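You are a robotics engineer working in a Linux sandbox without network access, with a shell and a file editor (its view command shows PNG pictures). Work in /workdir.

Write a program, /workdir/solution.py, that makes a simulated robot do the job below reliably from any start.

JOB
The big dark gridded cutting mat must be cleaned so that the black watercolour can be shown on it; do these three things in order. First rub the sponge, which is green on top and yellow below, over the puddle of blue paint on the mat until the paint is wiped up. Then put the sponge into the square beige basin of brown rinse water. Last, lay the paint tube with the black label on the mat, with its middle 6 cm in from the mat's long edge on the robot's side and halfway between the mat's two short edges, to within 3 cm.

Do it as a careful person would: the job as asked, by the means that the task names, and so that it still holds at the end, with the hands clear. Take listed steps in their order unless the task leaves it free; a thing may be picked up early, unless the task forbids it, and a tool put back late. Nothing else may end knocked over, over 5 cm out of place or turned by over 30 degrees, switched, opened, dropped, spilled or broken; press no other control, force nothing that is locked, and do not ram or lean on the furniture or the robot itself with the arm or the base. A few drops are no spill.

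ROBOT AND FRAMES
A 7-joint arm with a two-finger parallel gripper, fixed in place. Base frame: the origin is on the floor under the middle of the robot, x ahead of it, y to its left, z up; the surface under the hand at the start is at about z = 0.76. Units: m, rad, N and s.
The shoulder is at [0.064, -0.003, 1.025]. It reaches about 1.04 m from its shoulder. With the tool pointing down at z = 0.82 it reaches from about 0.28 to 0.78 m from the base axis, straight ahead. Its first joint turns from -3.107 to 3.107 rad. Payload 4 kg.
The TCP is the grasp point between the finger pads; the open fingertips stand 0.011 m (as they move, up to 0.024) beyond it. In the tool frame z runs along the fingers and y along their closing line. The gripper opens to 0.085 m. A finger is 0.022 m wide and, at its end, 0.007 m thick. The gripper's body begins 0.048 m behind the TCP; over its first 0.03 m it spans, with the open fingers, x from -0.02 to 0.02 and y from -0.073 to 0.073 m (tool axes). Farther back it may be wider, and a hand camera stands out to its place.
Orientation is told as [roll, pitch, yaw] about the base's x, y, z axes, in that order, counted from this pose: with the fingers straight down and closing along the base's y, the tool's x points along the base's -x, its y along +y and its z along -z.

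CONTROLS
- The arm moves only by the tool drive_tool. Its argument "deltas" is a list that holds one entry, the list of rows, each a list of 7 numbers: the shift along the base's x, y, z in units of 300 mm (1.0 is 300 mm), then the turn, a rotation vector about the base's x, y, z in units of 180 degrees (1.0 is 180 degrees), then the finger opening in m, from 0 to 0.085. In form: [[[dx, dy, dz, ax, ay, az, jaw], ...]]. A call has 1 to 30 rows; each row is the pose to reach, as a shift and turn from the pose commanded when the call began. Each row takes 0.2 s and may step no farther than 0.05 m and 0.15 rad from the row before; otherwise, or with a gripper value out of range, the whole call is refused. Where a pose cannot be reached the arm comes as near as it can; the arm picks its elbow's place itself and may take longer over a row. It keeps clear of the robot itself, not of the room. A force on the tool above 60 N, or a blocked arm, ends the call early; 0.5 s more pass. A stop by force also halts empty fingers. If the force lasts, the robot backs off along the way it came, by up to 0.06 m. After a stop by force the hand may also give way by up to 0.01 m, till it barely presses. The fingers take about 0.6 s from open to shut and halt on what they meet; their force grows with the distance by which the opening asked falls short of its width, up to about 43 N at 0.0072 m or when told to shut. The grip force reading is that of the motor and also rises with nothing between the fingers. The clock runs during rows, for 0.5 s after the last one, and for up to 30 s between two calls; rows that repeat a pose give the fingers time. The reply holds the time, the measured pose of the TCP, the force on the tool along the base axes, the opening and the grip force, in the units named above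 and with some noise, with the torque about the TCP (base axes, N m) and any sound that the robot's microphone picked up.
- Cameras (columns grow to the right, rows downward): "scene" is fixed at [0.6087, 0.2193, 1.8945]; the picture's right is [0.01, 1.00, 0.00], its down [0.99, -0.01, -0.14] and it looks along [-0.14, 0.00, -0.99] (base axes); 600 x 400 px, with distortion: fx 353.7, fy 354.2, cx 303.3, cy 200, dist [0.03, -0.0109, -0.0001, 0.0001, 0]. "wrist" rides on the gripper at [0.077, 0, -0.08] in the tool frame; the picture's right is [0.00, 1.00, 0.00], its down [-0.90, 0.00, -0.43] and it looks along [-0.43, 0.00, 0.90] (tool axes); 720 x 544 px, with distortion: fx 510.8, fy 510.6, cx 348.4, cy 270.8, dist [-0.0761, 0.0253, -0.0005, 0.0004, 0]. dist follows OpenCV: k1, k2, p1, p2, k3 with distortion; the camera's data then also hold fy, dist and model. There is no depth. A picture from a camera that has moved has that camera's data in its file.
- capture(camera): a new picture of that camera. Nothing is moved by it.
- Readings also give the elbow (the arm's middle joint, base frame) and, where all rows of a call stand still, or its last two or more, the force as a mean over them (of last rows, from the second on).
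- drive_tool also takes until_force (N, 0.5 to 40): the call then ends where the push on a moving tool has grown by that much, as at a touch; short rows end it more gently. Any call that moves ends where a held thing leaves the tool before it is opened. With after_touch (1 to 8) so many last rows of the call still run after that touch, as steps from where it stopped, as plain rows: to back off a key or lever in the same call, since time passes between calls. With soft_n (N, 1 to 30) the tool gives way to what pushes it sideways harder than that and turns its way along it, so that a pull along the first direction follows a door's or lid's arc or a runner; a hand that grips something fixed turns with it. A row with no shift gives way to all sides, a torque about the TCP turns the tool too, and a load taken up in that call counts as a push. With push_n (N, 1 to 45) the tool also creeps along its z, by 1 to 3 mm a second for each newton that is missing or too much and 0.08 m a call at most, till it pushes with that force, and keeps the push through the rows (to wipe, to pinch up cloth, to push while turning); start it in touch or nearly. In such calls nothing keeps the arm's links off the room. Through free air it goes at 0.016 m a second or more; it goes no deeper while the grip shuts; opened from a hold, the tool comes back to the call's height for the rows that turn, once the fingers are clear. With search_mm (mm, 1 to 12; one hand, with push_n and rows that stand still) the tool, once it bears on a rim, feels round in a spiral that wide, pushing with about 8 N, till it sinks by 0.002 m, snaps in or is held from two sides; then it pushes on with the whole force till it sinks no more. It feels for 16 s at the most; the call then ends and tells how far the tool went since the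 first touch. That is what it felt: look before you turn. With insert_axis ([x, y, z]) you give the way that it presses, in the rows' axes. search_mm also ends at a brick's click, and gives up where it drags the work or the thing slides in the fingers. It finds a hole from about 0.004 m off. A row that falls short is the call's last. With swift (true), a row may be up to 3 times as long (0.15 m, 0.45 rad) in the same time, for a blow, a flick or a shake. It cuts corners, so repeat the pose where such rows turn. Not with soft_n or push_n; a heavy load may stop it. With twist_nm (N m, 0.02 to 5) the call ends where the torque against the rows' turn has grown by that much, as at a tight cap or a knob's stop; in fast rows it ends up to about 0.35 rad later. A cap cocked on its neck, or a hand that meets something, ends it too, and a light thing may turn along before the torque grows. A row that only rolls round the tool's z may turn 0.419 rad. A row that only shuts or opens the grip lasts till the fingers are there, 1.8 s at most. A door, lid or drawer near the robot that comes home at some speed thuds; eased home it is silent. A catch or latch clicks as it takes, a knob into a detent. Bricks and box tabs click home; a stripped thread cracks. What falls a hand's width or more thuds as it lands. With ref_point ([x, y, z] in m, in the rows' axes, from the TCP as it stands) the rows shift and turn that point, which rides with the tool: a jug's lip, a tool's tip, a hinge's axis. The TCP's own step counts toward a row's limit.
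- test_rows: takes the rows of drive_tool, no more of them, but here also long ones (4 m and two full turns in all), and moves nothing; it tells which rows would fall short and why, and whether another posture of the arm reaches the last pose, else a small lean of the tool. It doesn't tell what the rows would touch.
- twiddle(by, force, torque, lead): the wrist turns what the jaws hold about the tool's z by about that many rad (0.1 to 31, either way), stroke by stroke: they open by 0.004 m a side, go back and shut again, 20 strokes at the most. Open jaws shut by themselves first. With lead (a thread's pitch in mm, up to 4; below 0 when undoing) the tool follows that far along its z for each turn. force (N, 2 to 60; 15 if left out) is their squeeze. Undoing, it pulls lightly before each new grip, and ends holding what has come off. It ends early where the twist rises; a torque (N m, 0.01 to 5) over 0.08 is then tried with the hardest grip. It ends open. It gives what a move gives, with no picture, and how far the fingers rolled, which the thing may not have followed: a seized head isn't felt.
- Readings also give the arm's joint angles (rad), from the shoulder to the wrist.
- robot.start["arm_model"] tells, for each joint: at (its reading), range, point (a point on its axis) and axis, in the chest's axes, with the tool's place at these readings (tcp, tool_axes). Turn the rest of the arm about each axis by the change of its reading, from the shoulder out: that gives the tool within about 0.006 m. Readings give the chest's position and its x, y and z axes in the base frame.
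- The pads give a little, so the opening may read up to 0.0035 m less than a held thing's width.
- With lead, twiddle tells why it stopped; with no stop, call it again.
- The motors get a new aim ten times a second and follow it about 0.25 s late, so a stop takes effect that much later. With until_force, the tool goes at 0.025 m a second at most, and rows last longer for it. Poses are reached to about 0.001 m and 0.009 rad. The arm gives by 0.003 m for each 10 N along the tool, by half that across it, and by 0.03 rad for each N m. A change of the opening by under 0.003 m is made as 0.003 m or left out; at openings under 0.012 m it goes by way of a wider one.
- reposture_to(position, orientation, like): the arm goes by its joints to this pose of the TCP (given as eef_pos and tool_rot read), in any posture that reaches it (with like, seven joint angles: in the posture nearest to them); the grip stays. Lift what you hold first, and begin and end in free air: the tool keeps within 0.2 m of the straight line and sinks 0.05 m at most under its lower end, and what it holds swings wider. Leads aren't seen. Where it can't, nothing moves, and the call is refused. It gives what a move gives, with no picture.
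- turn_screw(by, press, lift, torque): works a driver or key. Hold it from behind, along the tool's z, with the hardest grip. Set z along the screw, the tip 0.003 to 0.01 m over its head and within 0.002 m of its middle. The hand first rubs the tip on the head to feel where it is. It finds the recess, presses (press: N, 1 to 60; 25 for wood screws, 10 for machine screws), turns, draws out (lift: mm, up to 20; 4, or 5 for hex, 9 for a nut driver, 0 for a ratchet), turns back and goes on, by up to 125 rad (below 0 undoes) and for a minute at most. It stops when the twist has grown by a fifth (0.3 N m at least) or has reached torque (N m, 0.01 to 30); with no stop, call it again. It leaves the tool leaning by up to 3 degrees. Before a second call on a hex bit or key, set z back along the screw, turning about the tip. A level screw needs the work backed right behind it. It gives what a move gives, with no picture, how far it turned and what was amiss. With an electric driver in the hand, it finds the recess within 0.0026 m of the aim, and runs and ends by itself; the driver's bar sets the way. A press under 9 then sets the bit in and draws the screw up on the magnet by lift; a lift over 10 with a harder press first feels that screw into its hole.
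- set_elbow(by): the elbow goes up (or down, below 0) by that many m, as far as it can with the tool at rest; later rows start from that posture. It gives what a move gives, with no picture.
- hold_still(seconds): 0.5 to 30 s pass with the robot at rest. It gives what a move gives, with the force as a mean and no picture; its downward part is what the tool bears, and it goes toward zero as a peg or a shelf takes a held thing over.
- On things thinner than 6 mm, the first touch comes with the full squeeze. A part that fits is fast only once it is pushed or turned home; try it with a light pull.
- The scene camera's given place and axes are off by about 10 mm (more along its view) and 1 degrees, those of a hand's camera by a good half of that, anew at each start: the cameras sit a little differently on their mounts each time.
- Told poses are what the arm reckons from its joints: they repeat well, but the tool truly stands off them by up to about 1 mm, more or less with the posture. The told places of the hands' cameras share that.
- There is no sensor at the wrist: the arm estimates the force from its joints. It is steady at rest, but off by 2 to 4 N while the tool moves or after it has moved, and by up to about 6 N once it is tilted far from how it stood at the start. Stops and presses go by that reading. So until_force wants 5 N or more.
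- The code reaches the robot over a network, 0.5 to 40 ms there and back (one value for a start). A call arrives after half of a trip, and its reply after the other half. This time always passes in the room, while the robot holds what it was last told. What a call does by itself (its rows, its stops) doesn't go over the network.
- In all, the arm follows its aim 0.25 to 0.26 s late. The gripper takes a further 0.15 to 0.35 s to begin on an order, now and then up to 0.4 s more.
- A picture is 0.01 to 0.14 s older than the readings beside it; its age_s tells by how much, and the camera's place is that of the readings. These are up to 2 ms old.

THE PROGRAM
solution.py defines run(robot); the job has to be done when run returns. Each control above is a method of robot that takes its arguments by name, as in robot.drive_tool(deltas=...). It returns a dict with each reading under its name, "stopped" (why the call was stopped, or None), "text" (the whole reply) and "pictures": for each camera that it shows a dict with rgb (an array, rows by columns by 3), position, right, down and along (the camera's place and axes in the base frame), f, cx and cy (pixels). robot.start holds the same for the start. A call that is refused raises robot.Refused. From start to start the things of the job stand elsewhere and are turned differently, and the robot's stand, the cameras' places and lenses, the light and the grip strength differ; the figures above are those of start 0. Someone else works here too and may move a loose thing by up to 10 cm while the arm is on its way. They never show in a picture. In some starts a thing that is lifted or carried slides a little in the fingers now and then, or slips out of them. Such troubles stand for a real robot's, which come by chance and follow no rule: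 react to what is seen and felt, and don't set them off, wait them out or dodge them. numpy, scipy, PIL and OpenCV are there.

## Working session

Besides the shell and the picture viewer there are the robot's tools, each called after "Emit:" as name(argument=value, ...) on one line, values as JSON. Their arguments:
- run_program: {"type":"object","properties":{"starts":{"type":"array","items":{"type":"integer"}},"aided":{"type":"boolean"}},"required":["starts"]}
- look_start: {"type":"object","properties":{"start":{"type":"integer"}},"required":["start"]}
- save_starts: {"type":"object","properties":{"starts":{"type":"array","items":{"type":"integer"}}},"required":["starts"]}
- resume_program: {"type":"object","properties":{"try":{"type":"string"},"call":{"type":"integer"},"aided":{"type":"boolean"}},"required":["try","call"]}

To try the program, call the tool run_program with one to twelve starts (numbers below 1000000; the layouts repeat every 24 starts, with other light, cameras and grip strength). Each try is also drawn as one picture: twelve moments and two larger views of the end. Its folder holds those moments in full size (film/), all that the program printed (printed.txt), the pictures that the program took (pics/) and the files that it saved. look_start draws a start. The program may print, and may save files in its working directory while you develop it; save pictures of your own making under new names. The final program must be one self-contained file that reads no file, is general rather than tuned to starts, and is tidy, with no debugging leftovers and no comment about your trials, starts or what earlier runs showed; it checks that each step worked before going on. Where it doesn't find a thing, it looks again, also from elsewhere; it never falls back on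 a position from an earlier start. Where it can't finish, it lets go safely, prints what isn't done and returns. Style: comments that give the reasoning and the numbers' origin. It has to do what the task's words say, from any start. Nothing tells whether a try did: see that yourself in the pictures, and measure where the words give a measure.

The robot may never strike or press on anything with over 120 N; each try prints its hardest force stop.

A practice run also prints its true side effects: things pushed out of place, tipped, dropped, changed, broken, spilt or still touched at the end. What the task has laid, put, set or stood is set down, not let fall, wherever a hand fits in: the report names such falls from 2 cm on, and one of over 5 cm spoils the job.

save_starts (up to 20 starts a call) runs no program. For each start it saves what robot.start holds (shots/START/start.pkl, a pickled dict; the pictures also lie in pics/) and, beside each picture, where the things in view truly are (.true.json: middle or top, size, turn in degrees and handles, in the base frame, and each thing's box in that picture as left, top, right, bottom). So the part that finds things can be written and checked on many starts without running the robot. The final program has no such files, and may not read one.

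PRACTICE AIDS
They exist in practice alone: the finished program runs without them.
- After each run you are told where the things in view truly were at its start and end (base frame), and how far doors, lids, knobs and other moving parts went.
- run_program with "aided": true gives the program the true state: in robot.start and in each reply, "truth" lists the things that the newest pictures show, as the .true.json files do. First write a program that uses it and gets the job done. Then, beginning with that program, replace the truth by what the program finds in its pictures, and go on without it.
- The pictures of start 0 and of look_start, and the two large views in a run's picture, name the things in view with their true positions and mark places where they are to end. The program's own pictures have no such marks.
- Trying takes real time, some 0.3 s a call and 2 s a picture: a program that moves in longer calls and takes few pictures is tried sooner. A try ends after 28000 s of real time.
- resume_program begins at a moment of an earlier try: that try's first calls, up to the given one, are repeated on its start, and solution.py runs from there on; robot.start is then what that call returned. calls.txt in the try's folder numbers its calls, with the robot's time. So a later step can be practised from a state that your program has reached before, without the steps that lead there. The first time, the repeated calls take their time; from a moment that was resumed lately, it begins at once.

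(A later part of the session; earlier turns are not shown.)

View /workdir/dev/final_paint.png

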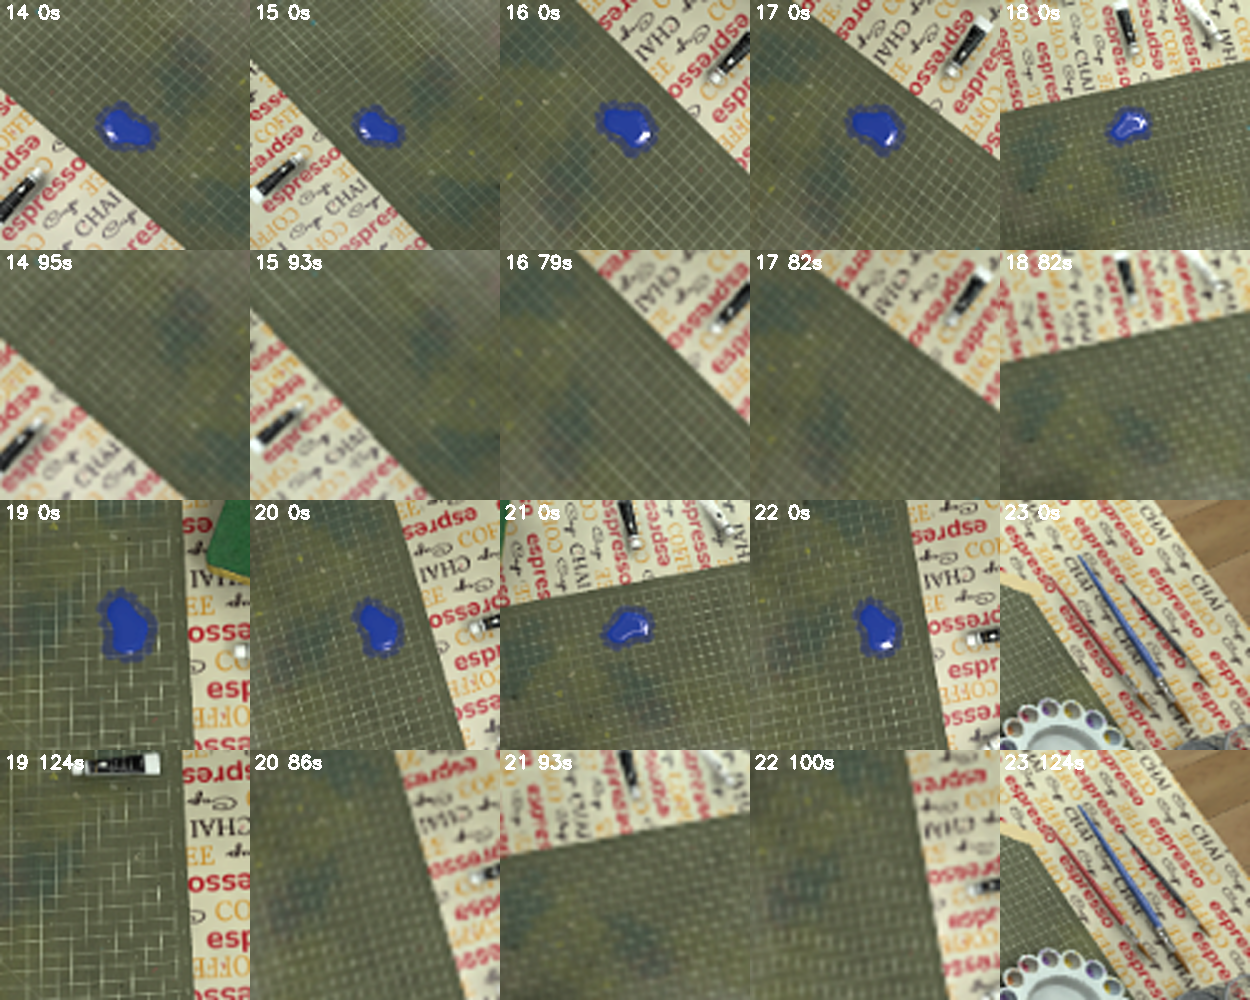

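View /workdir/runs/039_start23/film.png

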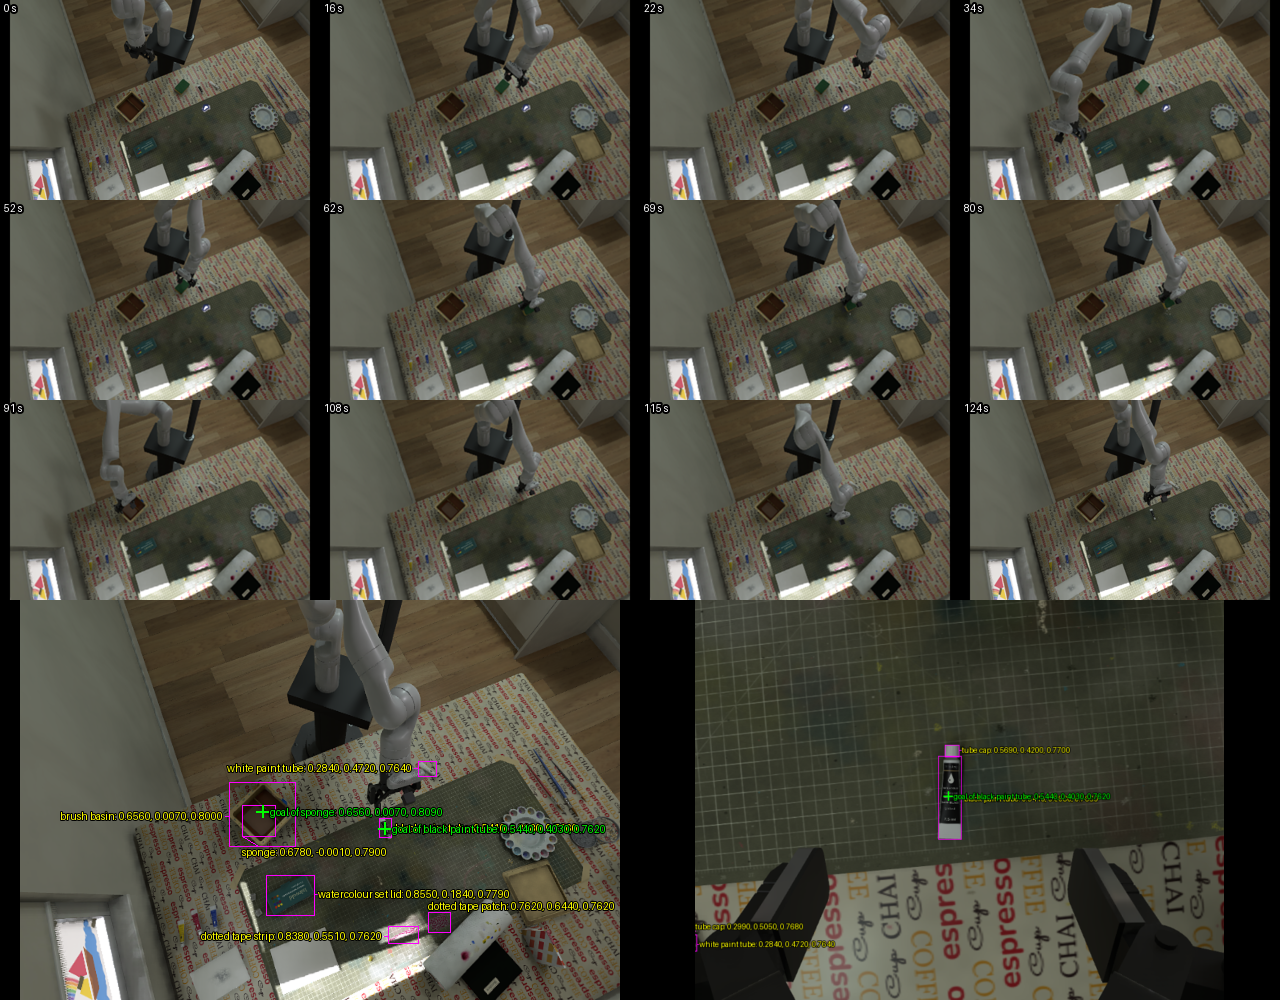

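```bash
cd /workdir && python3 - <<'E'
import cv2,glob,numpy as np
P=sorted(glob.glob('runs/039_start22/pics/*wrist.png'))[11:23]
ims=[]
for p in P:
    im=cv2.resize(np.clip(cv2.imread(p)*1.5,0,255).astype('u1'),(320,242)); cv2.putText(im,p.split('/')[-1][:3],(4,18),0,0.6,(255,255,255),2); ims.append(im)
cv2.imwrite('dev/s22.png',np.vstack([np.hstack(ims[i:i+4]) for i in (0,4,8)]))
E
md5sum solution.py; ls /workdir
```

```text
58f0ce02a217b5062c7f9d0b236f3fd0  solution.py
dev
pics
runs
shots
solution.py
src
src_old3
src_old4
start0
```

View /workdir/dev/s22.png

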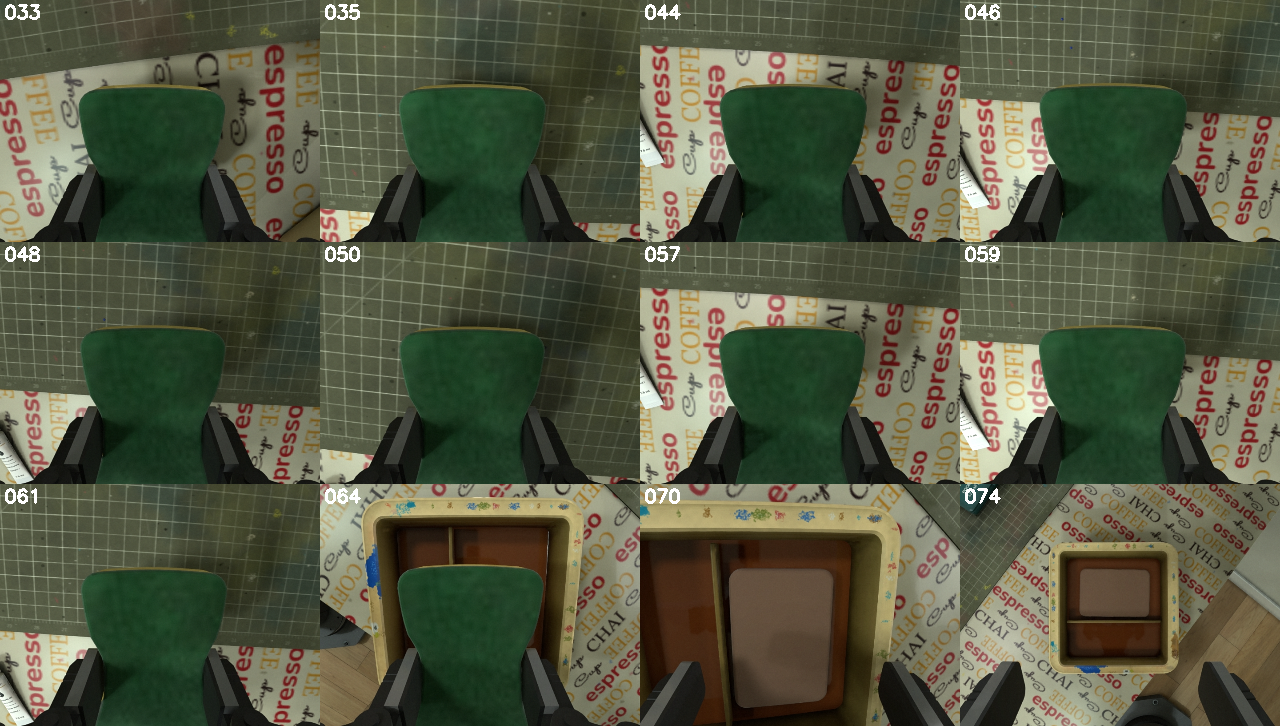

